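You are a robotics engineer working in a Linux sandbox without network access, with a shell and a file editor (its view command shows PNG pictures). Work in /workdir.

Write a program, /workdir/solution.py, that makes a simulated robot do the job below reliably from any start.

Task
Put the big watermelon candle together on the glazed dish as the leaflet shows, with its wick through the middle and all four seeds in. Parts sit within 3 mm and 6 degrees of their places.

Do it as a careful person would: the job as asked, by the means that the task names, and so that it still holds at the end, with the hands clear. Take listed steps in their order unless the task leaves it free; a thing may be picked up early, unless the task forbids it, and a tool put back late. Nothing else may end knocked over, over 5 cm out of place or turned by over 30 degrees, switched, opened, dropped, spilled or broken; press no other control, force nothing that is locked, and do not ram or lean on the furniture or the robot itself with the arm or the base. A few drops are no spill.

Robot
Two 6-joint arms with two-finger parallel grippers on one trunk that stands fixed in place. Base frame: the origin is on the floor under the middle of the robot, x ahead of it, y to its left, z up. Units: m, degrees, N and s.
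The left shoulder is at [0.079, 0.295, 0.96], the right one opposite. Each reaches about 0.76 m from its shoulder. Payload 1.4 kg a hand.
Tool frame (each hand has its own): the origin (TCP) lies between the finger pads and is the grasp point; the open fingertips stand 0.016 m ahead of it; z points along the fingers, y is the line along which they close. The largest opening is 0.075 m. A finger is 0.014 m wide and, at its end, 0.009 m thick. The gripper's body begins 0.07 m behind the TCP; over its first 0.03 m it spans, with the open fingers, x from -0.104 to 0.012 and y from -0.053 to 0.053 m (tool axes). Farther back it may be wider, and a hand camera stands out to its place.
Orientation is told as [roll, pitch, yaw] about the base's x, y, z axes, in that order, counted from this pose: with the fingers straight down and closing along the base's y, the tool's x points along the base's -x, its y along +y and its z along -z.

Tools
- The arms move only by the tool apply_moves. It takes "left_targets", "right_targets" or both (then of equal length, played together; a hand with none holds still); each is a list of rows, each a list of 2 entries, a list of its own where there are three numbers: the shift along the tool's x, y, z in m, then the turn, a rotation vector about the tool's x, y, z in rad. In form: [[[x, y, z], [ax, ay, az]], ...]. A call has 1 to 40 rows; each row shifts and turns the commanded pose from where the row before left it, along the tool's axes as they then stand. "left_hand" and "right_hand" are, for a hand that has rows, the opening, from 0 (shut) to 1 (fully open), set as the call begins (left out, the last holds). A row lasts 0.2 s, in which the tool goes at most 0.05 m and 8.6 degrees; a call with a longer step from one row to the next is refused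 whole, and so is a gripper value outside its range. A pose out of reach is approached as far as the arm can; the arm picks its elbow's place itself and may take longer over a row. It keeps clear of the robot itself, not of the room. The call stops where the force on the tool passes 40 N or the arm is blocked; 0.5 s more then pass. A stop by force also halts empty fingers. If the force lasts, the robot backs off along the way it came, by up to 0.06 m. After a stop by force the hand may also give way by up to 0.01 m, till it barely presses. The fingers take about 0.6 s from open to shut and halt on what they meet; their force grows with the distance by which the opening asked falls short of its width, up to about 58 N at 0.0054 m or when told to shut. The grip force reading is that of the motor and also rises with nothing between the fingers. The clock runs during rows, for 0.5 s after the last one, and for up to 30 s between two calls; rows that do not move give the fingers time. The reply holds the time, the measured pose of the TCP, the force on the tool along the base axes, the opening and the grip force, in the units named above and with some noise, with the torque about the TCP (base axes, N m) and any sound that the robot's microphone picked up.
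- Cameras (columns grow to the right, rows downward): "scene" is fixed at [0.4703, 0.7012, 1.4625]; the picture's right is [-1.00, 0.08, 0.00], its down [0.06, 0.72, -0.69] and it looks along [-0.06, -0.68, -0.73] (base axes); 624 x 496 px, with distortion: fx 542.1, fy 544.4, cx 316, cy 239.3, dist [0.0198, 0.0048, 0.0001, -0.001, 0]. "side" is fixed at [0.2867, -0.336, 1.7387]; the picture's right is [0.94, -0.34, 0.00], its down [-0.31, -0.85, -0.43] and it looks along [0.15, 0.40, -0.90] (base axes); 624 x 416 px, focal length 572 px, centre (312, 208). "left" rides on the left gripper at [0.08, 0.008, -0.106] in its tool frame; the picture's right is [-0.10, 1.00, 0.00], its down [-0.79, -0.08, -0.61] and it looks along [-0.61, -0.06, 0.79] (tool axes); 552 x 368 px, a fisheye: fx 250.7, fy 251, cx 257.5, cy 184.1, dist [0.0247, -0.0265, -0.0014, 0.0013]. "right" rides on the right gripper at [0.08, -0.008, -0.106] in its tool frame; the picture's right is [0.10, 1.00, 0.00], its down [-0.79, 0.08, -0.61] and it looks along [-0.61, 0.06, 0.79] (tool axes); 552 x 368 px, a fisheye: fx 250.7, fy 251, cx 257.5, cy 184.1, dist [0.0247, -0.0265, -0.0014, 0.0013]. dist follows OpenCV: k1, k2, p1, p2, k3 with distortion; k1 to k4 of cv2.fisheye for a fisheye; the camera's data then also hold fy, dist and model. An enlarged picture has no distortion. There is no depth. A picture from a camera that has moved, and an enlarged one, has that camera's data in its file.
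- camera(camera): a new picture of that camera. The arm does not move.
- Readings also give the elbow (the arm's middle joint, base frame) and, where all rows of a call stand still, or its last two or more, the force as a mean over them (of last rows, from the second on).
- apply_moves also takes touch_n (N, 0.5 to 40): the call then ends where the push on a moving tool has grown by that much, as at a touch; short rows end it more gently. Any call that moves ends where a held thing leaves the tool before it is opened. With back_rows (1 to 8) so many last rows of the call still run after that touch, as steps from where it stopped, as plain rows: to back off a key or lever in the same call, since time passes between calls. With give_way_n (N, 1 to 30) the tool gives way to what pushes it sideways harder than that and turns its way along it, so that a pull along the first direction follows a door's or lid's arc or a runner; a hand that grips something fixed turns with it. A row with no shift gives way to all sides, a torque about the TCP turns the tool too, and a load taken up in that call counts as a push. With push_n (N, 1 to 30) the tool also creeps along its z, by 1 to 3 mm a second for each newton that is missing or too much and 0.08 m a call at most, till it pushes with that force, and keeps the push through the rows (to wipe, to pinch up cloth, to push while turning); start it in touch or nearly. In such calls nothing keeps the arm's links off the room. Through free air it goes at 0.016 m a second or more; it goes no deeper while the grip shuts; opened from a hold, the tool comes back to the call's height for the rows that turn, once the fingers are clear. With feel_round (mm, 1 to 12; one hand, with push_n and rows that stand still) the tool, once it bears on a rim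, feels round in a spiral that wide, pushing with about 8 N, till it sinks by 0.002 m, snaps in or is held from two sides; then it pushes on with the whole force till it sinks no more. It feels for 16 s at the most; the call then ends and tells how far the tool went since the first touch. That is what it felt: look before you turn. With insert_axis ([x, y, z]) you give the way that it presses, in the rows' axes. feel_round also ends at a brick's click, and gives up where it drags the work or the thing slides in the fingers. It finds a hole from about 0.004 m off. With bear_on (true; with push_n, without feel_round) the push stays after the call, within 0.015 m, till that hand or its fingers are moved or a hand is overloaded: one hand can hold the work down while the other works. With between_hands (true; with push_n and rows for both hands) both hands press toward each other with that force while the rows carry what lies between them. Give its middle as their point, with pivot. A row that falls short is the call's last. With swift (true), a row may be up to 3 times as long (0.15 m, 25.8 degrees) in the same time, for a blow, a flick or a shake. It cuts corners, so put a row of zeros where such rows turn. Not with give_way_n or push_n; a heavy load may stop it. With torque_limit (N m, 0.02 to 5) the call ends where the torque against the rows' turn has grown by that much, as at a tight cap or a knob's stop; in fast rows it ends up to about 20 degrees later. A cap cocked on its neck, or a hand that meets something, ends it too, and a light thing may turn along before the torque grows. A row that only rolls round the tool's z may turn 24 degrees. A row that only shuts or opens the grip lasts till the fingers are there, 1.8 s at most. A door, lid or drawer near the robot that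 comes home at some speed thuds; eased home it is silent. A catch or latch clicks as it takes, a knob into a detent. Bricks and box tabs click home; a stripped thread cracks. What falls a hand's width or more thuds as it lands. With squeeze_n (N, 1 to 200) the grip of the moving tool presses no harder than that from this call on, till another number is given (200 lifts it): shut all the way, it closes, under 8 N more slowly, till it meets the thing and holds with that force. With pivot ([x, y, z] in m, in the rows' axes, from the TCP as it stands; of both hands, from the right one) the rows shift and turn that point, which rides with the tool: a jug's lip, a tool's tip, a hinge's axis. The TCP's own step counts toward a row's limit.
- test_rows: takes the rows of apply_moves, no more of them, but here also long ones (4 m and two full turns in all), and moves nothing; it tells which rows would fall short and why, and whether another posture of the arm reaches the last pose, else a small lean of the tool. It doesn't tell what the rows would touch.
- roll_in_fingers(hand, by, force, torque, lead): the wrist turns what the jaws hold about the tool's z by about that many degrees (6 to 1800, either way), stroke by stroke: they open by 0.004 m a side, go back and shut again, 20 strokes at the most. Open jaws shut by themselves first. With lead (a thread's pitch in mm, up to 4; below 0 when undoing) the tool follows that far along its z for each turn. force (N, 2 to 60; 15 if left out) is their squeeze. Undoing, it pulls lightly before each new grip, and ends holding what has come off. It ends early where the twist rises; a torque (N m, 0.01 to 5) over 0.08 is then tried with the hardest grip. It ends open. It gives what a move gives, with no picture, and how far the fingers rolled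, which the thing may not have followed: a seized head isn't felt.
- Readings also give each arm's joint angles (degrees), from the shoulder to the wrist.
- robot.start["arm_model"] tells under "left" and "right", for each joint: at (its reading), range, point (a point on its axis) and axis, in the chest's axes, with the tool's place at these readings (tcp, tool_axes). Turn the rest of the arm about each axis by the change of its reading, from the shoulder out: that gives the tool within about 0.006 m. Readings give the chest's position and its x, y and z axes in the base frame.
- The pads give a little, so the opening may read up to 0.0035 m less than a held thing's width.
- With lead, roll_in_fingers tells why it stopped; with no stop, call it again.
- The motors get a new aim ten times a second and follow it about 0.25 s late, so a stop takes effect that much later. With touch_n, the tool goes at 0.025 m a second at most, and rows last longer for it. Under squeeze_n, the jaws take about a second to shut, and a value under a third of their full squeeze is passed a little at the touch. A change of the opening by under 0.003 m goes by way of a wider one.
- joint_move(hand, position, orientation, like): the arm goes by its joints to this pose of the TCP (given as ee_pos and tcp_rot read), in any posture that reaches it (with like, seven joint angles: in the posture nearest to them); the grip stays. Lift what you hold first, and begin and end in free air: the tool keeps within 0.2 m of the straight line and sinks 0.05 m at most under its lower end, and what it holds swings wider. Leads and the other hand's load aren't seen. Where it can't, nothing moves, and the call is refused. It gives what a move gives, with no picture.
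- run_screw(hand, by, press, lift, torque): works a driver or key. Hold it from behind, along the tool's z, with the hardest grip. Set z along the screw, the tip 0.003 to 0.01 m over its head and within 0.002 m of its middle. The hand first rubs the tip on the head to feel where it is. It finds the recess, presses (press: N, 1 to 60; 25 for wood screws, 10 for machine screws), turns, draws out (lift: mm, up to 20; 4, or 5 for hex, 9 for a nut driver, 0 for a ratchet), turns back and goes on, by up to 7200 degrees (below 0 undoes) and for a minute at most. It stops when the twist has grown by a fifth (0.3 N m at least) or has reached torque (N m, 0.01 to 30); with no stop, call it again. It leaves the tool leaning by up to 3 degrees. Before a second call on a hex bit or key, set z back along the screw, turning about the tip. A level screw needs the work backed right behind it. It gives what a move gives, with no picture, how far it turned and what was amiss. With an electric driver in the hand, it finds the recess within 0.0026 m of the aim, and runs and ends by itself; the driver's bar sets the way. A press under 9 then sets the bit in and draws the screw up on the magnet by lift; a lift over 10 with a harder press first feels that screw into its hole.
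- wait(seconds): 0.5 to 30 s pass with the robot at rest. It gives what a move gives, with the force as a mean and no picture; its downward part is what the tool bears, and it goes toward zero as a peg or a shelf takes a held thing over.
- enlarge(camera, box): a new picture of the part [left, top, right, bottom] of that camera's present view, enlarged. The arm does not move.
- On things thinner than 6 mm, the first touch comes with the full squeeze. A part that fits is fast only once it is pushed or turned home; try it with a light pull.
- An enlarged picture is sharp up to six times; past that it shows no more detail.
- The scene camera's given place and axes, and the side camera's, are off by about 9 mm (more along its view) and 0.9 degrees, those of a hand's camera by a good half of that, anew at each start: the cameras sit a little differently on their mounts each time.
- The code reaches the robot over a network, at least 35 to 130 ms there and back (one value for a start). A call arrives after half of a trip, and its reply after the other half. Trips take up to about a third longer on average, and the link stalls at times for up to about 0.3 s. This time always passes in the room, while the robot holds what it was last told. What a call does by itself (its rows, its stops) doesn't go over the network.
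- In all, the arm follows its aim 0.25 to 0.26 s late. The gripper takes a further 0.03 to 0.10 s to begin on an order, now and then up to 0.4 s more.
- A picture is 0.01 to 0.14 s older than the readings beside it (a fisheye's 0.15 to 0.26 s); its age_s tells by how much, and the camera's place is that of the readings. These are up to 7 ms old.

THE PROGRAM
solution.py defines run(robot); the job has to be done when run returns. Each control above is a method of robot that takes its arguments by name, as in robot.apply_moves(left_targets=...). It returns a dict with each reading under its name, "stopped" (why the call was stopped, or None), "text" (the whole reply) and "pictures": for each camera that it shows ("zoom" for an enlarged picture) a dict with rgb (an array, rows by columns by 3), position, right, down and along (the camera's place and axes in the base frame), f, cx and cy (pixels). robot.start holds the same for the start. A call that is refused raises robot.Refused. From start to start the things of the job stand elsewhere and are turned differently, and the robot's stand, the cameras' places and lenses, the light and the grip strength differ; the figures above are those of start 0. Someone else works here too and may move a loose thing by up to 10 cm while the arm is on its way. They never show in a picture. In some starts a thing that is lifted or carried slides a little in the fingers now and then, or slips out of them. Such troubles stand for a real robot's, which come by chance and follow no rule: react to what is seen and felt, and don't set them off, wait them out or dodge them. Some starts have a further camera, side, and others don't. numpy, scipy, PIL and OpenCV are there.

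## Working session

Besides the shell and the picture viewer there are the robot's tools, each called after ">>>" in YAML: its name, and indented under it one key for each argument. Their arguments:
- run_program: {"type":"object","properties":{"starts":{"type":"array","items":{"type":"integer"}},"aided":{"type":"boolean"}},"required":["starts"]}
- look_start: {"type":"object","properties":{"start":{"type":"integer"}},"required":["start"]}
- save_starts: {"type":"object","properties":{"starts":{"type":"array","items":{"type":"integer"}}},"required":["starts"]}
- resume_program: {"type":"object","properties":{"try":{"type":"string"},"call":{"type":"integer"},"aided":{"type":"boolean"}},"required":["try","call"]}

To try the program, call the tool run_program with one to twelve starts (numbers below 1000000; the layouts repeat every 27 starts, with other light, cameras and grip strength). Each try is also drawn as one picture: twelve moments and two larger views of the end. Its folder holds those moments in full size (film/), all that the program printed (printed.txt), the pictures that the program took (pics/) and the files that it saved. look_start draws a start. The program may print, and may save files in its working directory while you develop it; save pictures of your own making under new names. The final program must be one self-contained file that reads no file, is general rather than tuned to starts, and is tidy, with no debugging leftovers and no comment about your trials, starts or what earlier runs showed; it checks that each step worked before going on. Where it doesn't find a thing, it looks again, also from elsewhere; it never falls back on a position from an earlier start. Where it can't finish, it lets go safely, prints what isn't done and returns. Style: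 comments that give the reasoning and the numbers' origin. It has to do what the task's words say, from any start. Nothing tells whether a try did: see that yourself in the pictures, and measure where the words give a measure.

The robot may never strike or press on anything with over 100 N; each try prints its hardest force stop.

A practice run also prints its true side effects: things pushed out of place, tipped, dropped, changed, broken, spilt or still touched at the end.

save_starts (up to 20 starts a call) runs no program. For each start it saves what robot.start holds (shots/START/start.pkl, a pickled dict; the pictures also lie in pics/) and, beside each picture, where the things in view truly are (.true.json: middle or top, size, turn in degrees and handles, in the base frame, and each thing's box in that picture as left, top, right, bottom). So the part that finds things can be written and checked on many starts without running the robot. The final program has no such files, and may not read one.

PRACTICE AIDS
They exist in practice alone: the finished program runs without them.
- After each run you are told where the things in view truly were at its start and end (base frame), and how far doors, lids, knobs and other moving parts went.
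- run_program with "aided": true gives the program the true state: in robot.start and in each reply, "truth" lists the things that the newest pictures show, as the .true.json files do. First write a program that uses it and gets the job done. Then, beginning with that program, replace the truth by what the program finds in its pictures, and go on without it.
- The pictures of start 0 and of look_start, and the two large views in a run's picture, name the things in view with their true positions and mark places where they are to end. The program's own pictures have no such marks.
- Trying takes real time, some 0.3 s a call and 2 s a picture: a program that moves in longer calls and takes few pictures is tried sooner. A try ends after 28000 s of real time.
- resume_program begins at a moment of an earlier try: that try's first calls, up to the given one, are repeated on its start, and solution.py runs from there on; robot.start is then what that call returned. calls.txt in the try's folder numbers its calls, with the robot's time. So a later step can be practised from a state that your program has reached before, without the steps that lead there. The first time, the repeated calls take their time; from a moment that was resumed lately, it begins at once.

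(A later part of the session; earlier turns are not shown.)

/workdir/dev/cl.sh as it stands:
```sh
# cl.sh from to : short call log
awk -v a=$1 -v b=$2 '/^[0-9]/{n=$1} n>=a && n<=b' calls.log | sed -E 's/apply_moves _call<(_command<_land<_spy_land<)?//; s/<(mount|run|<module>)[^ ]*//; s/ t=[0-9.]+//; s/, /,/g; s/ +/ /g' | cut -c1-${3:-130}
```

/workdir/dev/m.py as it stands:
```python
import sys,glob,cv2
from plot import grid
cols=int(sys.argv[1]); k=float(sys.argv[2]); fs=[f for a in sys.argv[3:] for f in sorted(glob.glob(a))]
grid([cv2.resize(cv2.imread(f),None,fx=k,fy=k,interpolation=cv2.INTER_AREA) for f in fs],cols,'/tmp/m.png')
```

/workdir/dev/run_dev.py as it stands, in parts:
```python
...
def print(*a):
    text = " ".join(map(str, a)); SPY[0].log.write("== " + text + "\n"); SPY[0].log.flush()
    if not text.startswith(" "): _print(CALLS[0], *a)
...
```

>>> run_program:
  starts: [7,8,10,11,12,13,16,17,18,19,20,21]
  aided: true

```text
start 7: the program ran to its end; ended at 1259 s after 510 calls; force stops 0; side effects: none; picture: runs/031_start7/film.png
truly, at the start (base frame, m): wax rind shell middle [0.568, 0.218, 0.761], turned 83.0 degrees; wax pith shell middle [0.428, 0.216, 0.763], turned -113.0 degrees; short wick middle [0.473, 0.137, 0.773], turned -72.0 degrees; wax melon heart middle [0.626, -0.196, 0.766], turned 9.0 degrees; wax seed middle [0.624, 0.104, 0.747], turned 109.0 degrees; wax seed middle [0.56, -0.128, 0.747], turned -103.0 degrees; wax seed middle [0.486, -0.213, 0.747], turned 116.0 degrees; wax seed middle [0.428, -0.38, 0.738], turned 86.0 degrees; glazed candle dish middle [0.435, 0.03, 0.749], turned -90.0 degrees; melon board middle [0.485, 0.03, 0.737], turned -90.0 degrees
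truly, at the end (base frame, m): wax rind shell middle [0.435, 0.03, 0.771], turned 85.0 degrees; wax pith shell middle [0.436, 0.031, 0.78], turned -117.0 degrees; short wick middle [0.435, 0.031, 0.796], turned -70.0 degrees; wax melon heart middle [0.435, 0.031, 0.789], turned 9.0 degrees; wax seed middle [0.446, 0.046, 0.817], turned 54.0 degrees; wax seed middle [0.425, 0.016, 0.817], turned -128.0 degrees; wax seed middle [0.42, 0.041, 0.817], turned 142.0 degrees; wax seed middle [0.45, 0.02, 0.817], turned -35.0 degrees
84 the pith is no longer where it was
283 the seed stops 6 mm short of its place
377 DROP seed from dish [192.4  76.4  77.7] in _land<_spy_land<glide<_travel<go
377 the seed slipped out of the fingers
404 the fingers shut to 0.0 mm on the seed
509 left: []

start 8: the program ran to its end; ended at 765 s after 322 calls; force stops 0; side effects: none; picture: runs/031_start8/film.png
truly, at the start (base frame, m): wax rind shell middle [0.514, 0.348, 0.761], turned 114.0 degrees; wax pith shell middle [0.337, 0.342, 0.763], turned -88.0 degrees; short wick middle [0.631, 0.257, 0.773], turned 134.0 degrees; wax melon heart middle [0.465, -0.267, 0.766], turned 59.0 degrees; wax seed middle [0.469, 0.238, 0.747], turned -90.0 degrees; wax seed middle [0.479, -0.043, 0.747], turned -154.0 degrees; wax seed middle [0.459, -0.157, 0.747], turned -15.0 degrees; wax seed middle [0.404, -0.206, 0.747], turned 67.0 degrees; glazed candle dish middle [0.435, 0.08, 0.749], turned -90.0 degrees; melon board middle [0.485, 0.08, 0.737], turned -90.0 degrees
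truly, at the end (base frame, m): wax rind shell middle [0.435, 0.08, 0.771], turned -20.0 degrees; wax pith shell middle [0.436, 0.081, 0.78], turned -88.0 degrees; short wick middle [0.435, 0.081, 0.796], turned -115.0 degrees; wax melon heart middle [0.435, 0.081, 0.789], turned 0.0 degrees; wax seed middle [0.421, 0.094, 0.817], turned 134.0 degrees; wax seed middle [0.422, 0.068, 0.817], turned -136.0 degrees; wax seed middle [0.447, 0.068, 0.817], turned -46.0 degrees; wax seed middle [0.448, 0.094, 0.817], turned 45.0 degrees; glazed candle dish middle [0.435, 0.08, 0.749], turned -90.0 degrees
321 left: []
322 TRUE rind 0.0 z0 t0 | pith 1.4 z0 t0 | wick 1.0 z0 t0 | heart 1.0 z0 t0 | seed 1.4 z0 t0 y-1 | seed 1.0 z0 t0 y-1 | seed 1.4 z0 t0 y-1 | seed 1.0 z0 t0 y0

start 10: the program ran to its end; ended at 1404 s after 545 calls; force stops 0; side effects: none; picture: runs/031_start10/film.png
truly, at the start (base frame, m): wax rind shell middle [0.396, 0.255, 0.761], turned -35.0 degrees; wax pith shell middle [0.479, 0.122, 0.763], turned -147.0 degrees; short wick middle [0.51, 0.26, 0.773], turned 158.0 degrees; wax melon heart middle [0.544, -0.416, 0.757], turned 11.0 degrees; wax seed middle [0.595, -0.031, 0.747], turned -37.0 degrees; wax seed middle [0.686, -0.225, 0.747], turned 50.0 degrees; wax seed middle [0.62, -0.298, 0.747], turned -56.0 degrees; wax seed middle [0.431, -0.338, 0.747], turned 81.0 degrees; glazed candle dish middle [0.485, -0.02, 0.749], turned -90.0 degrees; melon board middle [0.535, -0.02, 0.737], turned -90.0 degrees
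truly, at the end (base frame, m): wax rind shell middle [0.484, -0.02, 0.771], turned 131.0 degrees; wax pith shell middle [0.485, -0.02, 0.78], turned 150.0 degrees; short wick middle [0.485, -0.02, 0.796], turned 71.0 degrees; wax melon heart middle [0.485, -0.02, 0.789], turned 85.0 degrees; wax seed middle [0.497, -0.034, 0.817], turned -49.0 degrees; wax seed middle [0.499, -0.008, 0.817], turned 39.0 degrees; wax seed middle [0.474, -0.006, 0.817], turned 132.0 degrees; wax seed middle [0.471, -0.031, 0.817], turned -141.0 degrees
85 the pith is no longer where it was
114 the pith is not where it was seen
355 the seed sits askew in the fingers
413 the seed is not where it was seen
428 the seed is not where it was seen
452 the fingers shut to 0.0 mm on the seed
544 left: []

start 11: the program ran to its end; ended at 1085 s after 420 calls; force stops 0; side effects: none; picture: runs/031_start11/film.png
truly, at the start (base frame, m): wax rind shell middle [0.534, 0.21, 0.761], turned 87.0 degrees; wax pith shell middle [0.481, 0.312, 0.763], turned -87.0 degrees; short wick middle [0.389, 0.214, 0.773], turned 86.0 degrees; wax melon heart middle [0.325, -0.174, 0.766], turned -66.0 degrees; wax seed middle [0.6, -0.084, 0.738], turned -130.0 degrees; wax seed middle [0.49, -0.172, 0.747], turned 122.0 degrees; wax seed middle [0.46, -0.213, 0.747], turned -19.0 degrees; wax seed middle [0.487, -0.333, 0.738], turned -147.0 degrees
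truly, at the end (base frame, m): wax rind shell middle [0.385, 0.028, 0.771], turned 86.0 degrees; wax pith shell middle [0.385, 0.029, 0.78], turned 19.0 degrees; short wick middle [0.385, 0.03, 0.796], turned 84.0 degrees; wax melon heart middle [0.386, 0.03, 0.789], turned 82.0 degrees; wax seed middle [0.4, 0.041, 0.817], turned 37.0 degrees; wax seed middle [0.371, 0.019, 0.817], turned -142.0 degrees; wax seed middle [0.375, 0.044, 0.817], turned 127.0 degrees; wax seed middle [0.396, 0.015, 0.817], turned -53.0 degrees; glazed candle dish middle [0.385, 0.03, 0.749], turned -90.0 degrees
87 the pith is not where it was seen
320 the right arm does not come to its aim
335 the right arm does not come to its aim
419 left: []
420 TRUE rind 2.0 z0 t0 | pith 1.0 z0 t0 | wick 0.0 z0 t0 | heart 1.0 z0 t0 | seed 0.3 z0 t0 y0 | seed 0.7 z0 t0 y1 | seed 1.2 z0 t0 y0 | seed 0.3 z0 t0 y0

start 12: the program ran to its end; ended at 1037 s after 409 calls; force stops 0; side effects: none; picture: runs/031_start12/film.png
truly, at the start (base frame, m): wax rind shell middle [0.625, 0.252, 0.761], turned -12.0 degrees; wax pith shell middle [0.652, -0.015, 0.763], turned -93.0 degrees; short wick middle [0.689, 0.137, 0.773], turned -136.0 degrees; wax melon heart middle [0.411, -0.214, 0.766], turned 36.0 degrees; wax seed middle [0.388, 0.134, 0.747], turned -2.0 degrees; wax seed middle [0.434, -0.138, 0.747], turned -115.0 degrees; wax seed middle [0.572, -0.237, 0.747], turned -83.0 degrees; wax seed middle [0.549, -0.253, 0.747], turned -83.0 degrees; glazed candle dish middle [0.485, 0.03, 0.749], turned -90.0 degrees; melon board middle [0.535, 0.03, 0.737], turned -90.0 degrees
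truly, at the end (base frame, m): wax rind shell middle [0.486, 0.032, 0.771], turned -13.0 degrees; wax pith shell middle [0.486, 0.031, 0.78], turned -91.0 degrees; short wick middle [0.486, 0.031, 0.796], turned -111.0 degrees; wax melon heart middle [0.486, 0.03, 0.789], turned 8.0 degrees; wax seed middle [0.471, 0.041, 0.817], turned 143.0 degrees; wax seed middle [0.475, 0.015, 0.817], turned -126.0 degrees; wax seed middle [0.501, 0.02, 0.817], turned -37.0 degrees; wax seed middle [0.497, 0.045, 0.817], turned 54.0 degrees
265 the seed stops 8 mm short of its place
408 left: []

start 13: the program ran to its end; ended at 663 s after 289 calls; force stops 0; side effects: none; picture: runs/031_start13/film.png
truly, at the start (base frame, m): wax rind shell middle [0.513, 0.144, 0.761], turned -4.0 degrees; wax pith shell middle [0.455, 0.275, 0.763], turned -25.0 degrees; short wick middle [0.368, 0.283, 0.773], turned -103.0 degrees; wax melon heart middle [0.432, -0.163, 0.766], turned -73.0 degrees; wax seed middle [0.433, -0.003, 0.747], turned -65.0 degrees; wax seed middle [0.493, -0.064, 0.747], turned 176.0 degrees; wax seed middle [0.31, -0.23, 0.747], turned -28.0 degrees; wax seed middle [0.437, -0.292, 0.747], turned 5.0 degrees; glazed candle dish middle [0.335, 0.03, 0.749], turned -90.0 degrees; melon board middle [0.385, 0.03, 0.737], turned -90.0 degrees; melon leaflet middle [0.683, 0.013, 0.863], turned -90.0 degrees
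truly, at the end (base frame, m): wax rind shell middle [0.335, 0.03, 0.771], turned -6.0 degrees; wax pith shell middle [0.336, 0.03, 0.78], turned -25.0 degrees; short wick middle [0.336, 0.031, 0.796], turned -110.0 degrees; wax melon heart middle [0.335, 0.03, 0.789], turned -86.0 degrees; wax seed middle [0.322, 0.042, 0.817], turned 139.0 degrees; wax seed middle [0.324, 0.017, 0.817], turned -131.0 degrees; wax seed middle [0.349, 0.018, 0.817], turned -40.0 degrees; wax seed middle [0.347, 0.044, 0.817], turned 50.0 degrees; glazed candle dish middle [0.335, 0.03, 0.749], turned -90.0 degrees
288 left: []
289 TRUE rind 0.0 z0 t0 | pith 1.0 z0 t0 | wick 1.4 z0 t0 | heart 0.0 z0 t0 | seed 0.8 z0 t0 y0 | seed 1.3 z0 t0 y0 | seed 0.2 z0 t0 y1 | seed 0.2 z0 t0 y1

start 16: the program ran to its end; ended at 790 s after 333 calls; force stops 0; side effects: none; picture: runs/031_start16/film.png
truly, at the start (base frame, m): wax rind shell middle [0.553, 0.182, 0.761], turned 161.0 degrees; wax pith shell middle [0.392, 0.32, 0.763], turned 77.0 degrees; short wick middle [0.31, 0.205, 0.773], turned -108.0 degrees; wax melon heart middle [0.465, -0.266, 0.766], turned 27.0 degrees; wax seed middle [0.489, -0.021, 0.747], turned 67.0 degrees; wax seed middle [0.417, -0.119, 0.747], turned 137.0 degrees; wax seed middle [0.284, -0.184, 0.747], turned -111.0 degrees; wax seed middle [0.396, -0.236, 0.747], turned 12.0 degrees; glazed candle dish middle [0.385, 0.08, 0.749], turned -90.0 degrees; melon board middle [0.435, 0.08, 0.737], turned -90.0 degrees; melon leaflet middle [0.724, 0.105, 0.863], turned -90.0 degrees
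truly, at the end (base frame, m): wax rind shell middle [0.386, 0.081, 0.771], turned 158.0 degrees; wax pith shell middle [0.385, 0.081, 0.78], turned 76.0 degrees; short wick middle [0.385, 0.08, 0.796], turned -99.0 degrees; wax melon heart middle [0.385, 0.08, 0.789], turned 92.0 degrees; wax seed middle [0.398, 0.094, 0.817], turned 47.0 degrees; wax seed middle [0.373, 0.067, 0.817], turned -133.0 degrees; wax seed middle [0.372, 0.093, 0.817], turned 137.0 degrees; wax seed middle [0.398, 0.068, 0.817], turned -43.0 degrees; glazed candle dish middle [0.385, 0.08, 0.749], turned -90.0 degrees; melon board middle [0.435, 0.08, 0.737], turned -90.0 degrees
332 left: []
333 TRUE rind 1.4 z0 t0 | pith 1.0 z0 t0 | wick 0.0 z0 t0 | heart 0.0 z0 t0 | seed 0.8 z0 t0 y0 | seed 0.7 z0 t0 y0 | seed 0.6 z0 t0 y0 | seed 0.7 z0 t0 y0

start 17: the program ran to its end; ended at 954 s after 401 calls; force stops 0; side effects: none; picture: runs/031_start17/film.png
truly, at the start (base frame, m): wax rind shell middle [0.517, 0.178, 0.761], turned -171.0 degrees; wax pith shell middle [0.502, 0.3, 0.763], turned -34.0 degrees; short wick middle [0.593, -0.024, 0.773], turned 119.0 degrees; wax melon heart middle [0.37, -0.133, 0.766], turned 16.0 degrees; wax seed middle [0.618, 0.092, 0.747], turned 117.0 degrees; wax seed middle [0.512, -0.187, 0.747], turned -115.0 degrees; wax seed middle [0.405, -0.239, 0.747], turned -97.0 degrees; wax seed middle [0.429, -0.287, 0.747], turned 27.0 degrees; glazed candle dish middle [0.435, 0.03, 0.749], turned -90.0 degrees; melon board middle [0.485, 0.03, 0.737], turned -90.0 degrees
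truly, at the end (base frame, m): wax rind shell middle [0.435, 0.03, 0.771], turned -170.0 degrees; wax pith shell middle [0.435, 0.03, 0.78], turned -31.0 degrees; short wick middle [0.435, 0.031, 0.796], turned 127.0 degrees; wax melon heart middle [0.435, 0.031, 0.789], turned -175.0 degrees; wax seed middle [0.421, 0.043, 0.817], turned 140.0 degrees; wax seed middle [0.448, 0.045, 0.817], turned 50.0 degrees; wax seed middle [0.424, 0.017, 0.817], turned -130.0 degrees; wax seed middle [0.449, 0.019, 0.817], turned -40.0 degrees
252 the right arm does not come to its aim
400 left: []

start 18: the program ran to its end; ended at 724 s after 306 calls; force stops 0; side effects: none; picture: runs/031_start18/film.png
truly, at the start (base frame, m): wax rind shell middle [0.516, 0.173, 0.761], turned -5.0 degrees; wax pith shell middle [0.379, 0.331, 0.763], turned 23.0 degrees; short wick middle [0.553, 0.272, 0.773], turned -13.0 degrees; wax melon heart middle [0.549, 0.053, 0.766], turned 158.0 degrees; wax seed middle [0.364, 0.175, 0.747], turned -87.0 degrees; wax seed middle [0.302, -0.093, 0.747], turned 153.0 degrees; wax seed middle [0.442, -0.213, 0.747], turned -40.0 degrees; wax seed middle [0.486, -0.286, 0.747], turned 119.0 degrees; glazed candle dish middle [0.385, 0.03, 0.749], turned -90.0 degrees; melon board middle [0.435, 0.03, 0.737], turned -90.0 degrees; melon leaflet middle [0.72, 0.041, 0.863], turned -89.0 degrees
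truly, at the end (base frame, m): wax rind shell middle [0.385, 0.029, 0.771], turned -4.0 degrees; wax pith shell middle [0.385, 0.029, 0.78], turned 26.0 degrees; short wick middle [0.384, 0.029, 0.796], turned 113.0 degrees; wax melon heart middle [0.384, 0.029, 0.789], turned -81.0 degrees; wax seed middle [0.373, 0.015, 0.817], turned -125.0 degrees; wax seed middle [0.394, 0.044, 0.817], turned 54.0 degrees; wax seed middle [0.398, 0.019, 0.817], turned -36.0 degrees; wax seed middle [0.369, 0.04, 0.817], turned 143.0 degrees; glazed candle dish middle [0.385, 0.03, 0.749], turned -90.0 degrees
305 left: []
306 TRUE rind 1.0 z0 t0 | pith 1.0 z0 t0 | wick 1.4 z0 t0 | heart 1.4 z0 t0 | seed 1.2 z0 t0 y1 | seed 2.0 z0 t0 y0 | seed 1.9 z0 t0 y0 | seed 1.4 z0 t0 y-1

start 19: the program ran to its end; ended at 739 s after 312 calls; force stops 0; side effects: none; picture: runs/031_start19/film.png
truly, at the start (base frame, m): wax rind shell middle [0.53, 0.265, 0.761], turned 145.0 degrees; wax pith shell middle [0.351, 0.223, 0.763], turned -58.0 degrees; short wick middle [0.534, 0.131, 0.773], turned -90.0 degrees; wax melon heart middle [0.571, -0.08, 0.766], turned 170.0 degrees; wax seed middle [0.555, 0.096, 0.747], turned -138.0 degrees; wax seed middle [0.378, -0.023, 0.747], turned -26.0 degrees; wax seed middle [0.559, -0.172, 0.747], turned -138.0 degrees; wax seed middle [0.53, -0.202, 0.747], turned 74.0 degrees; glazed candle dish middle [0.385, 0.08, 0.749], turned -90.0 degrees; melon board middle [0.435, 0.08, 0.737], turned -90.0 degrees; melon leaflet middle [0.72, 0.08, 0.863], turned -90.0 degrees
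truly, at the end (base frame, m): wax rind shell middle [0.385, 0.079, 0.771], turned 147.0 degrees; wax pith shell middle [0.385, 0.08, 0.78], turned -58.0 degrees; short wick middle [0.385, 0.08, 0.796], turned 41.0 degrees; wax melon heart middle [0.385, 0.08, 0.789], turned -175.0 degrees; wax seed middle [0.398, 0.068, 0.817], turned -39.0 degrees; wax seed middle [0.396, 0.094, 0.817], turned 50.0 degrees; wax seed middle [0.372, 0.067, 0.817], turned -130.0 degrees; wax seed middle [0.37, 0.093, 0.817], turned 141.0 degrees; glazed candle dish middle [0.385, 0.08, 0.749], turned -90.0 degrees; melon board middle [0.435, 0.08, 0.737], turned -90.0 degrees
311 left: []
312 TRUE rind 1.0 z0 t0 | pith 0.0 z0 t0 | wick 0.0 z0 t0 | heart 0.0 z0 t0 | seed 1.1 z0 t0 y1 | seed 0.8 z0 t0 y0 | seed 1.6 z0 t0 y0 | seed 1.5 z0 t0 y1

start 20: the program ran to its end; ended at 1055 s after 431 calls; force stops 0; side effects: none; picture: runs/031_start20/film.png
truly, at the start (base frame, m): wax rind shell middle [0.564, 0.225, 0.761], turned -11.0 degrees; wax pith shell middle [0.337, 0.244, 0.763], turned -59.0 degrees; short wick middle [0.54, 0.051, 0.773], turned 169.0 degrees; wax melon heart middle [0.591, -0.231, 0.766], turned -106.0 degrees; wax seed middle [0.558, 0.001, 0.747], turned 180.0 degrees; wax seed middle [0.481, -0.192, 0.747], turned 40.0 degrees; wax seed middle [0.346, -0.214, 0.747], turned 2.0 degrees; wax seed middle [0.357, -0.276, 0.747], turned 12.0 degrees; glazed candle dish middle [0.435, 0.03, 0.749], turned -90.0 degrees; melon board middle [0.485, 0.03, 0.737], turned -90.0 degrees
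truly, at the end (base frame, m): wax rind shell middle [0.435, 0.03, 0.771], turned -118.0 degrees; wax pith shell middle [0.436, 0.03, 0.78], turned -93.0 degrees; short wick middle [0.435, 0.03, 0.796], turned -167.0 degrees; wax melon heart middle [0.435, 0.03, 0.789], turned -91.0 degrees; wax seed middle [0.422, 0.017, 0.817], turned -135.0 degrees; wax seed middle [0.448, 0.043, 0.817], turned 44.0 degrees; wax seed middle [0.422, 0.043, 0.817], turned 133.0 degrees; wax seed middle [0.447, 0.016, 0.817], turned -46.0 degrees
57 the rind is no longer where it was
430 left: []

start 21: the program ran to its end; ended at 821 s after 357 calls; force stops 0; side effects: none; picture: runs/031_start21/film.png
truly, at the start (base frame, m): wax rind shell middle [0.505, 0.24, 0.761], turned -90.0 degrees; wax pith shell middle [0.355, 0.366, 0.763], turned 107.0 degrees; short wick middle [0.497, 0.051, 0.773], turned -65.0 degrees; wax melon heart middle [0.368, -0.349, 0.757], turned 85.0 degrees; wax seed middle [0.562, 0.068, 0.747], turned 12.0 degrees; wax seed middle [0.328, -0.022, 0.747], turned 76.0 degrees; wax seed middle [0.452, -0.166, 0.747], turned -96.0 degrees; wax seed middle [0.405, -0.231, 0.747], turned -88.0 degrees; glazed candle dish middle [0.385, 0.08, 0.749], turned -90.0 degrees; melon board middle [0.435, 0.08, 0.737], turned -90.0 degrees; melon leaflet middle [0.72, 0.106, 0.863], turned -88.0 degrees
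truly, at the end (base frame, m): wax rind shell middle [0.386, 0.08, 0.771], turned 106.0 degrees; wax pith shell middle [0.385, 0.08, 0.78], turned 106.0 degrees; short wick middle [0.385, 0.079, 0.796], turned -66.0 degrees; wax melon heart middle [0.385, 0.079, 0.789], turned -81.0 degrees; wax seed middle [0.399, 0.068, 0.817], turned -37.0 degrees; wax seed middle [0.395, 0.094, 0.817], turned 54.0 degrees; wax seed middle [0.374, 0.065, 0.817], turned -127.0 degrees; wax seed middle [0.37, 0.09, 0.817], turned 143.0 degrees; glazed candle dish middle [0.385, 0.08, 0.749], turned -90.0 degrees; melon board middle [0.435, 0.08, 0.737], turned -90.0 degrees
215 the seed is no longer where it was
356 left: []
357 TRUE rind 1.0 z0 t0 | pith 0.0 z0 t0 | wick 1.0 z0 t0 | heart 1.0 z0 t0 | seed 1.5 z0 t0 y-1 | seed 1.2 z0 t0 y0 | seed 0.3 z0 t0 y-1 | seed 0.8 z0 t0 y-1
```

```bash
cd /workdir/runs/031_start7; sh ../../dev/cl.sh 258 283 125 | grep -v "^ turn" | cut -c1-120; grep -E "^02[5-8]" fits.log | grep -v "best_guess\|seed__refit\|askew" | cut -c1-120; cd ../031_start12;  sh ../../dev/cl.sh 236 265 125 | grep "^=="; grep -E "^02[3-6]" fits.log | grep -v "best_guess\|seed__refit\|askew"| cut -c1-120; cd ..; python3 ../dev/m.py 6 0.4 '031_start7/fit_02[5-8]*shift.jpg' '031_start7/fit_02[6-8]*heart__refit.jpg' '031_start12/fit_02[3-6]*shift.jpg' '031_start12/fit_02[3-6]*heart__refit.jpg'
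```

```text
258 step<settle right n=12 p=[0.4213,0.0065,0.8415] F=[-0.5,-0.6,-0.5] w=0.0069 g=50.2 
259 step<settle right n=13 p=[0.4211,0.0071,0.8418] F=[-1.2,-0.8,-0.3] w=0.0069 g=49.6 
260 step<settle right n=12 p=[0.421,0.0074,0.8421] F=[0.5,-1.4,-1.3] w=0.0069 g=49.2 
261 sink<_swing_in right n=10 p=[0.4207,0.0058,0.8369] F=[-0.4,-0.3,0.7] w=0.0069 g=49.0 
262 sink<_swing_in right n=8 p=[0.4209,0.0057,0.8365] F=[-4.0,-2.4,0.8] w=0.0069 g=49.3 
== short 5.2 [ 0.4 -0.5 5.2 -1.2 0.1 1.2]
263 step<rise right n=11 p=[0.4196,0.0056,0.8485] F=[-0.8,-0.4,0.3] w=0.0069 g=49.6 
264 enlarge zoom<_line_up<put<move_one<_spy_move<advance 
265 step<settle right n=14 p=[0.4228,0.0086,0.8424] F=[1.8,1.7,0.5] w=0.0069 g=49.2 
266 step<settle right n=12 p=[0.4204,0.0072,0.8397] F=[-0.3,-1.7,-0.5] w=0.0069 g=49.9 
267 step<settle right n=12 p=[0.4207,0.0073,0.8414] F=[-0.5,0.6,-0.3] w=0.0069 g=49.3 
268 step<settle right n=13 p=[0.4225,0.0077,0.8429] F=[-0.4,-1.4,-0.7] w=0.0069 g=49.3 
269 step<settle right n=12 p=[0.4222,0.0084,0.8433] F=[-0.4,-0.9,-0.6] w=0.0069 g=50.2 
270 sink<_swing_in right n=11 p=[0.4211,0.0076,0.8382] F=[-2.9,-3.0,-0.5] w=0.0069 g=49.0 
271 sink<_swing_in right n=8 p=[0.4208,0.008,0.8379] F=[-4.4,-2.9,-0.4] w=0.0069 g=48.7 
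== short 6.4 [-0.1 0.9 6.4 -1.4 0.7 -0.2]
272 step<rise right n=11 p=[0.4201,0.007,0.8489] F=[-1.1,-1.2,-1.0] w=0.0069 g=49.6 
273 enlarge zoom<_line_up<put<move_one<_spy_move<advance 
274 step<settle right n=11 p=[0.4221,0.0097,0.8444] F=[1.0,-0.7,-0.6] w=0.0069 g=49.5 
275 step<settle right n=12 p=[0.4216,0.0095,0.8422] F=[-1.8,-1.0,-1.2] w=0.0069 g=50.1 
276 step<settle right n=12 p=[0.4217,0.0097,0.8425] F=[-0.5,-1.2,-0.6] w=0.0069 g=49.7 
277 step<settle right n=12 p=[0.4227,0.0104,0.8434] F=[2.3,0.3,0.0] w=0.0069 g=49.4 
278 step<settle right n=12 p=[0.4215,0.0082,0.841] F=[-2.0,-1.3,-0.2] w=0.0069 g=48.7 
279 step<settle right n=13 p=[0.4218,0.0083,0.8419] F=[-1.6,-1.3,-1.2] w=0.0069 g=49.0 
280 step<settle right n=10 p=[0.4214,0.0093,0.842] F=[-2.3,-2.1,-0.3] w=0.0069 g=48.9 
281 sink<_swing_in right n=10 p=[0.4208,0.0085,0.8384] F=[-1.6,-1.1,-0.4] w=0.0069 g=49.3 
282 sink<_swing_in right n=8 p=[0.4201,0.0091,0.8381] F=[-1.8,-2.3,-0.5] w=0.0069 g=49.3 
== short 6.3 [-0.1 0.8 6.3 -1.5 1.2 -1.1]
283 step<rise right n=11 p=[0.4213,0.0088,0.8485] F=[0.7,0.0,0.0] w=0.0069 g=49.5 
== the seed stops 6 mm short of its place
0251_0210_seed_shift -0.7
0255_0210_seed_shift -0.0
0255_0211_heart__refit _line_up sup 0.99 n 71 moved [ 1.4  1.4  0.2  0.3 -0.1  0.2] at [422.6  29.6 762.1]
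0264_0211_seed_shift -0.0
0264_0212_heart__refit _line_up sup 0.98 n 66 moved [ 2.1  1.7  0.3  0.3 -0.3  0.3] at [423.2  30.  762.1]
0273_0212_seed_shift -0.1
0273_0213_heart__refit _line_up sup 1.00 n 73 moved [ 1.1  2.9  0.3  0.3 -0.2  0.6] at [422.2  31.1 762.2]
== short 7.8 [ 1.7 -0.8 7.8 0.1 0.4 0.1]
== short 9.0 [ 2.6 -1.3 9. 0.1 0.1 -0.4]
== short 8.1 [ 1.4 -1.1 8.1 0.2 0.3 0.3]
== the seed stops 8 mm short of its place
0236_0607_seed_shift -0.6
0240_0607_seed_shift 0.0
0240_0608_heart__refit _line_up sup 0.83 n 133 moved [-1.5 -1.4  0.2 -0.2  0.3 -0.8] at [475.5  32.7 762. ]
0245_0608_seed_shift 0.0
0245_0609_heart__refit _line_up sup 0.83 n 132 moved [-1.  -1.   0.2 -0.1  0.3 -0.9] at [475.9  33.2 762. ]
0256_0609_seed_shift 0.0
0256_0610_heart__refit _line_up sup 0.81 n 125 moved [ 0.2 -0.6  0.1  0.1  0.5 -0.6] at [477.1  33.6 761.9]
```

View /tmp/m.png

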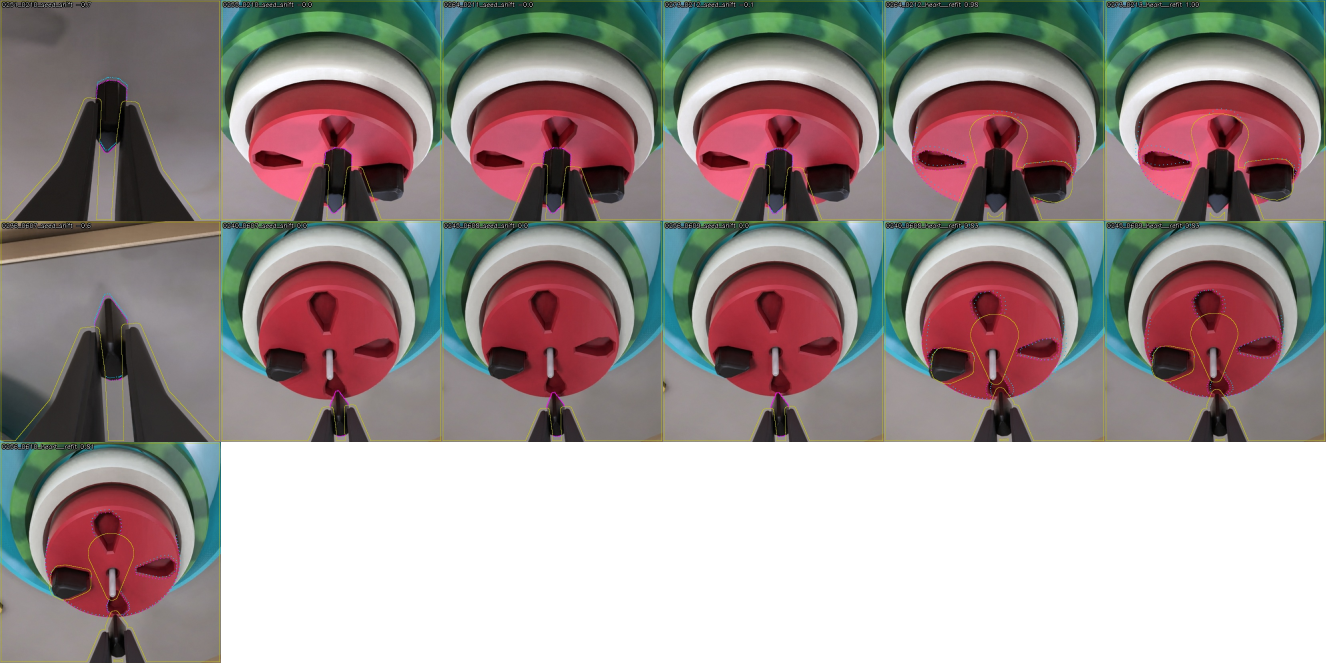

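```bash
cd /workdir/runs; python3 - <<'E'
import glob,re
n=0;bad=[]
for d in sorted(glob.glob('02[68]_*')+glob.glob('03*')):
    L=open(d+'/calls.log').read().split('\n'); cur=None; seqs=[]
    for l in L:
        if l.startswith('== move'): cur=l.split()[-1]; seqs.append([cur])
        if 'short' in l and l.startswith('==   short'): seqs[-1].append(float(l.split()[2]))
    for s in seqs:
        if len(s)>1:
            n+=s[0]=='seed'
            if len(s)>2 or s[1]>3.7: print(d,s)
print(n)
E
cd 031_start11; sh ../../dev/cl.sh 300 335 100 | grep -A1 "^3[0-9]* step" | grep -v "^--" | paste - - | sed -E 's/ F=.*turn/ turn/' | cut -c1-170
```

```text
026_start0 ['seed', 5.2, 0.4]
028_start0 ['seed', 5.4, 2.8]
031_start10 ['seed', 5.9, 1.7]
031_start11 ['seed', 4.1, 0.9]
031_start12 ['seed', 7.8, 9.0, 8.1]
031_start17 ['seed', 5.5]
031_start21 ['seed', 3.8, 0.4]
031_start7 ['seed', 5.2, 6.4, 6.3]
82
301 step<settle right n=14 p=[0.3953,0.0198,0.8492] turn 0.0 1.3 0.7 0.0 0.0 -1.1 miss -0.04 0.02 0.07 -0.02 -0.01 -0.03 mm [ 0. -0.5 -0.5]
302 step<settle right n=12 p=[0.3955,0.0203,0.8494] turn 0.0 0.0 0.0 0.0 0.0 0.7 miss 0.03 -0.03 0.01 -0.06 0.00 -0.08 mm [-0.1 0.3 0.2]
306 step<rise right n=13 p=[0.3922,0.0176,0.8606] turn 0.0 -2.5 0.0 1.3 0.0 -0.4 miss 0.14 -0.18 -0.20 0.37 -0.04 -0.26 mm [-1.1 0.5 2.2]
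314 step<settle right n=17 p=[0.5868,-0.0792,0.7625] turn 0.0 3.6 0.0 -3.4 0.0 0.7 miss 0.03 -0.25 0.00 -0.60 0.03 0.03 mm [2.5 1.6 3.9]
315 step<settle right n=12 p=[0.5869,-0.0791,0.7624] turn 0.0 0.0 0.7 0.0 0.0 -0.7 miss -0.00 -0.01 -0.39 -0.41 -0.03 0.03 mm [3.5 1.6 3.4]
316 step<settle right n=12 p=[0.5868,-0.0787,0.7623] turn 0.0 0.0 0.7 0.0 0.0 0.0 miss 0.04 0.00 -0.49 -0.21 0.00 0.01 mm [3.2 2. 3.4]
317 step<settle right n=14 p=[0.5871,-0.0797,0.7623] turn -0.7 0.0 0.0 1.3 1.0 0.0 miss 0.16 -0.05 0.01 -1.17 -0.55 -0.01 mm [3.6 1.8 3.5]
318 step<settle right n=14 p=[0.5868,-0.0799,0.7623] turn 0.0 0.0 0.0 1.3 0.7 0.0 miss 0.04 -0.02 0.01 -1.21 -0.29 0.01 mm [3.8 1.4 3.3]
319 step<settle right n=12 p=[0.5869,-0.0797,0.7616] turn 0.0 0.0 0.7 0.0 0.7 0.7 miss 0.08 0.03 -0.02 -1.21 -0.37 0.15 mm [3.7 1.4 3. ]
320 step<settle right n=14 p=[0.5873,-0.0814,0.7614] turn 0.0 0.0 0.0 1.2 0.7 -0.7 miss -0.06 0.03 -0.03 -1.08 -0.56 0.22 mm [ 4.1 -0.6 2.9]
324 step<rise right n=14 p=[0.5877,-0.0811,0.7843] turn 0.0 -3.2 0.0 3.2 0.0 0.0 miss 0.03 0.06 -0.09 -0.13 -0.04 0.02 mm [0.7 0.5 0.4]
329 step<settle right n=17 p=[0.5869,-0.0792,0.7621] turn 0.0 3.6 0.0 -3.1 0.7 0.0 miss 0.09 -0.17 0.02 -0.74 -0.15 0.00 mm [2.5 1.7 3.4]
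330 step<settle right n=14 p=[0.5868,-0.0797,0.7621] turn 0.0 0.0 0.0 1.2 0.7 0.0 miss 0.04 -0.01 -0.04 -1.08 -0.43 -0.03 mm [3.8 0.9 3.1]
331 step<settle right n=12 p=[0.587,-0.08,0.7619] turn 0.0 0.0 0.7 0.0 0.7 0.0 miss 0.01 -0.00 -0.32 -0.52 -0.38 0.02 mm [3.7 0.6 3.4]
332 step<settle right n=13 p=[0.5867,-0.08,0.7619] turn 0.0 0.0 0.0 1.2 0.7 0.0 miss 0.01 -0.03 0.00 -1.06 -0.41 -0.02 mm [3.7 0.6 3.1]
333 step<settle right n=13 p=[0.5868,-0.0802,0.762] turn 0.0 0.0 0.0 1.1 0.7 0.0 miss -0.02 0.00 -0.03 -1.09 -0.41 0.01 mm [4. 0.4 3. ]
334 step<settle right n=13 p=[0.5867,-0.0801,0.7619] turn 0.0 0.0 0.0 1.2 0.7 0.0 miss -0.01 0.00 -0.02 -1.09 -0.34 -0.01 mm [3.8 0.7 2.9]
335 step<settle right n=13 p=[0.5867,-0.0807,0.7619] turn 0.0 0.0 0.0 1.1 0.7 0.0 miss -0.09 -0.04 0.02 -1.04 -0.21 0.02 mm [3.7 0.2 3. ]
```

```bash
cd /workdir/runs/031_start17; sh ../../dev/cl.sh 228 252 140 | grep -A1 "^2[0-9]* s" | grep -v "^--" | paste - - | sed -E 's/ F=.*turn/ turn/' | cut -c1-150 | tail -19; cd ..; python3 ../dev/m.py 6 0.4 '031_start10/fit_03[45]*shift.jpg' '031_start10/fit_0114*_refit.jpg' '031_start11/fit_0087*_refit.jpg'  '031_start10/fit_04[0-5]*seed_rec*.jpg' '031_start7/fit_03[89]*seed_rec*.jpg' '031_start7/fit_040[0-4]*seed__refit.jpg'; python3 -c "
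import cv2; print(cv2.imread('/tmp/m.png').shape)"
```

```text
228 step<rise right n=13 p=[0.5058,-0.1904,0.7773] turn 0.0 -2.4 0.0 2.0 0.0 0.2 miss -0.05 0.61 -0.16 0.60 0.02 0.11 mm [-3.3 -1.5 -3.7]
234 step<settle right n=15 p=[0.4519,0.0174,0.8454] turn 0.0 0.8 0.0 0.0 0.7 1.8 miss -0.01 -0.01 -0.53 -0.07 -0.03 -0.14 mm [1.9 1.6 2.5]
235 step<settle right n=16 p=[0.4498,0.0156,0.8411] turn 0.0 0.7 0.0 0.0 0.0 -2.9 miss 0.05 0.29 -0.14 -0.01 -0.08 0.05 mm [-0.1 0.2 -1.8]
236 step<settle right n=12 p=[0.4518,0.0176,0.8466] turn 0.0 0.7 0.0 0.0 0.0 -0.8 miss 0.01 -0.05 -0.71 0.05 -0.00 -0.02 mm [2.1 2.1 3.6]
237 step<settle right n=11 p=[0.4482,0.0143,0.8407] turn 0.0 0.0 1.0 0.0 0.0 1.3 miss 0.01 -0.04 0.46 0.00 -0.00 0.25 mm [-1.3 -1.1 -1.6]
238 step<settle right n=15 p=[0.45,0.015,0.8453] turn 0.0 0.7 0.0 0.0 -0.7 2.0 miss -0.02 -0.42 0.29 -0.04 -0.05 -0.00 mm [ 0. -0.4 2.3]
239 step<settle right n=14 p=[0.4465,0.0127,0.8385] turn 0.0 0.7 0.7 0.0 0.0 -1.3 miss 0.09 0.00 1.04 0.01 -0.01 0.18 mm [-3.7 -2.5 -4.5]
240 step<settle right n=13 p=[0.4501,0.0154,0.843] turn 0.0 0.0 -1.0 0.0 -0.7 -0.7 miss -0.00 0.03 -0.02 -0.08 -0.04 -0.36 mm [ 0.2 -0. -0.1]
241 sink<_swing_in right n=10 p=[0.4498,0.0157,0.8401] turn 0.0 1.0 0.0 0.0 0.0 0.0 miss 0.03 -0.57 -0.22 -0.01 0.05 -0.07 mm [1.3 1.8 5.7]
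242 sink<_swing_in right n=8 p=[0.4492,0.0155,0.8379] turn 0.0 0.7 0.0 0.0 0.0 0.0 miss 0.05 -0.38 -0.10 0.09 -0.06 -0.02 mm [0.5 0.8 3.7]
243 step<rise right n=12 p=[0.4507,0.0163,0.8509] turn 0.0 -1.8 0.9 0.0 0.0 0.0 miss -0.06 -0.07 -0.39 -0.07 0.02 0.02 mm [1.8 1.1 2.3]
244 step<settle right n=12 p=[0.4496,0.0141,0.8486] turn 0.0 0.0 0.7 0.0 -0.7 0.0 miss -0.02 0.02 -0.08 0.02 0.02 0.01 mm [0.2 0.1 0.1]
246 step<settle right n=15 p=[0.4486,0.0157,0.8396] turn 0.0 0.7 0.0 0.0 0.7 1.6 miss 0.05 0.56 -0.32 -0.03 -0.03 -0.00 mm [ 0.1 0.5 -3.2]
247 step<settle right n=14 p=[0.4487,0.0159,0.8449] turn 0.0 0.7 0.0 0.0 0.0 -1.6 miss 0.01 -0.23 -0.03 -0.01 0.01 -0.07 mm [0.3 0.5 2. ]
248 step<settle right n=12 p=[0.4486,0.0149,0.8442] turn 0.0 0.7 0.0 0.0 0.0 -0.7 miss -0.08 -0.26 0.19 -0.02 0.01 0.10 mm [ 0.3 -0.6 1.3]
249 step<settle right n=12 p=[0.4502,0.0157,0.8452] turn 0.0 0.7 0.0 0.0 0.0 0.7 miss -0.06 -0.09 -0.37 0.10 0.00 0.18 mm [1.4 0.6 2.4]
250 step<settle right n=15 p=[0.4481,0.0144,0.8392] turn 0.0 0.7 0.0 0.0 0.7 -2.0 miss -0.04 0.51 -0.15 -0.01 0.04 0.00 mm [-0.1 -0.4 -3.7]
251 step<settle right n=12 p=[0.4498,0.0154,0.847] turn 0.0 0.7 0.0 0.0 0.0 -0.7 miss -0.02 -0.46 -0.06 -0.08 -0.10 0.16 mm [1.5 0.8 4.2]
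252 step<settle right n=12 p=[0.4488,0.0173,0.8478] turn 0.0 0.7 0.0 0.0 0.7 -0.7 miss 0.10 -0.51 -0.19 0.02 0.19 0.14 mm [0.4 2.4 5. ]
(663, 1326, 3)
```

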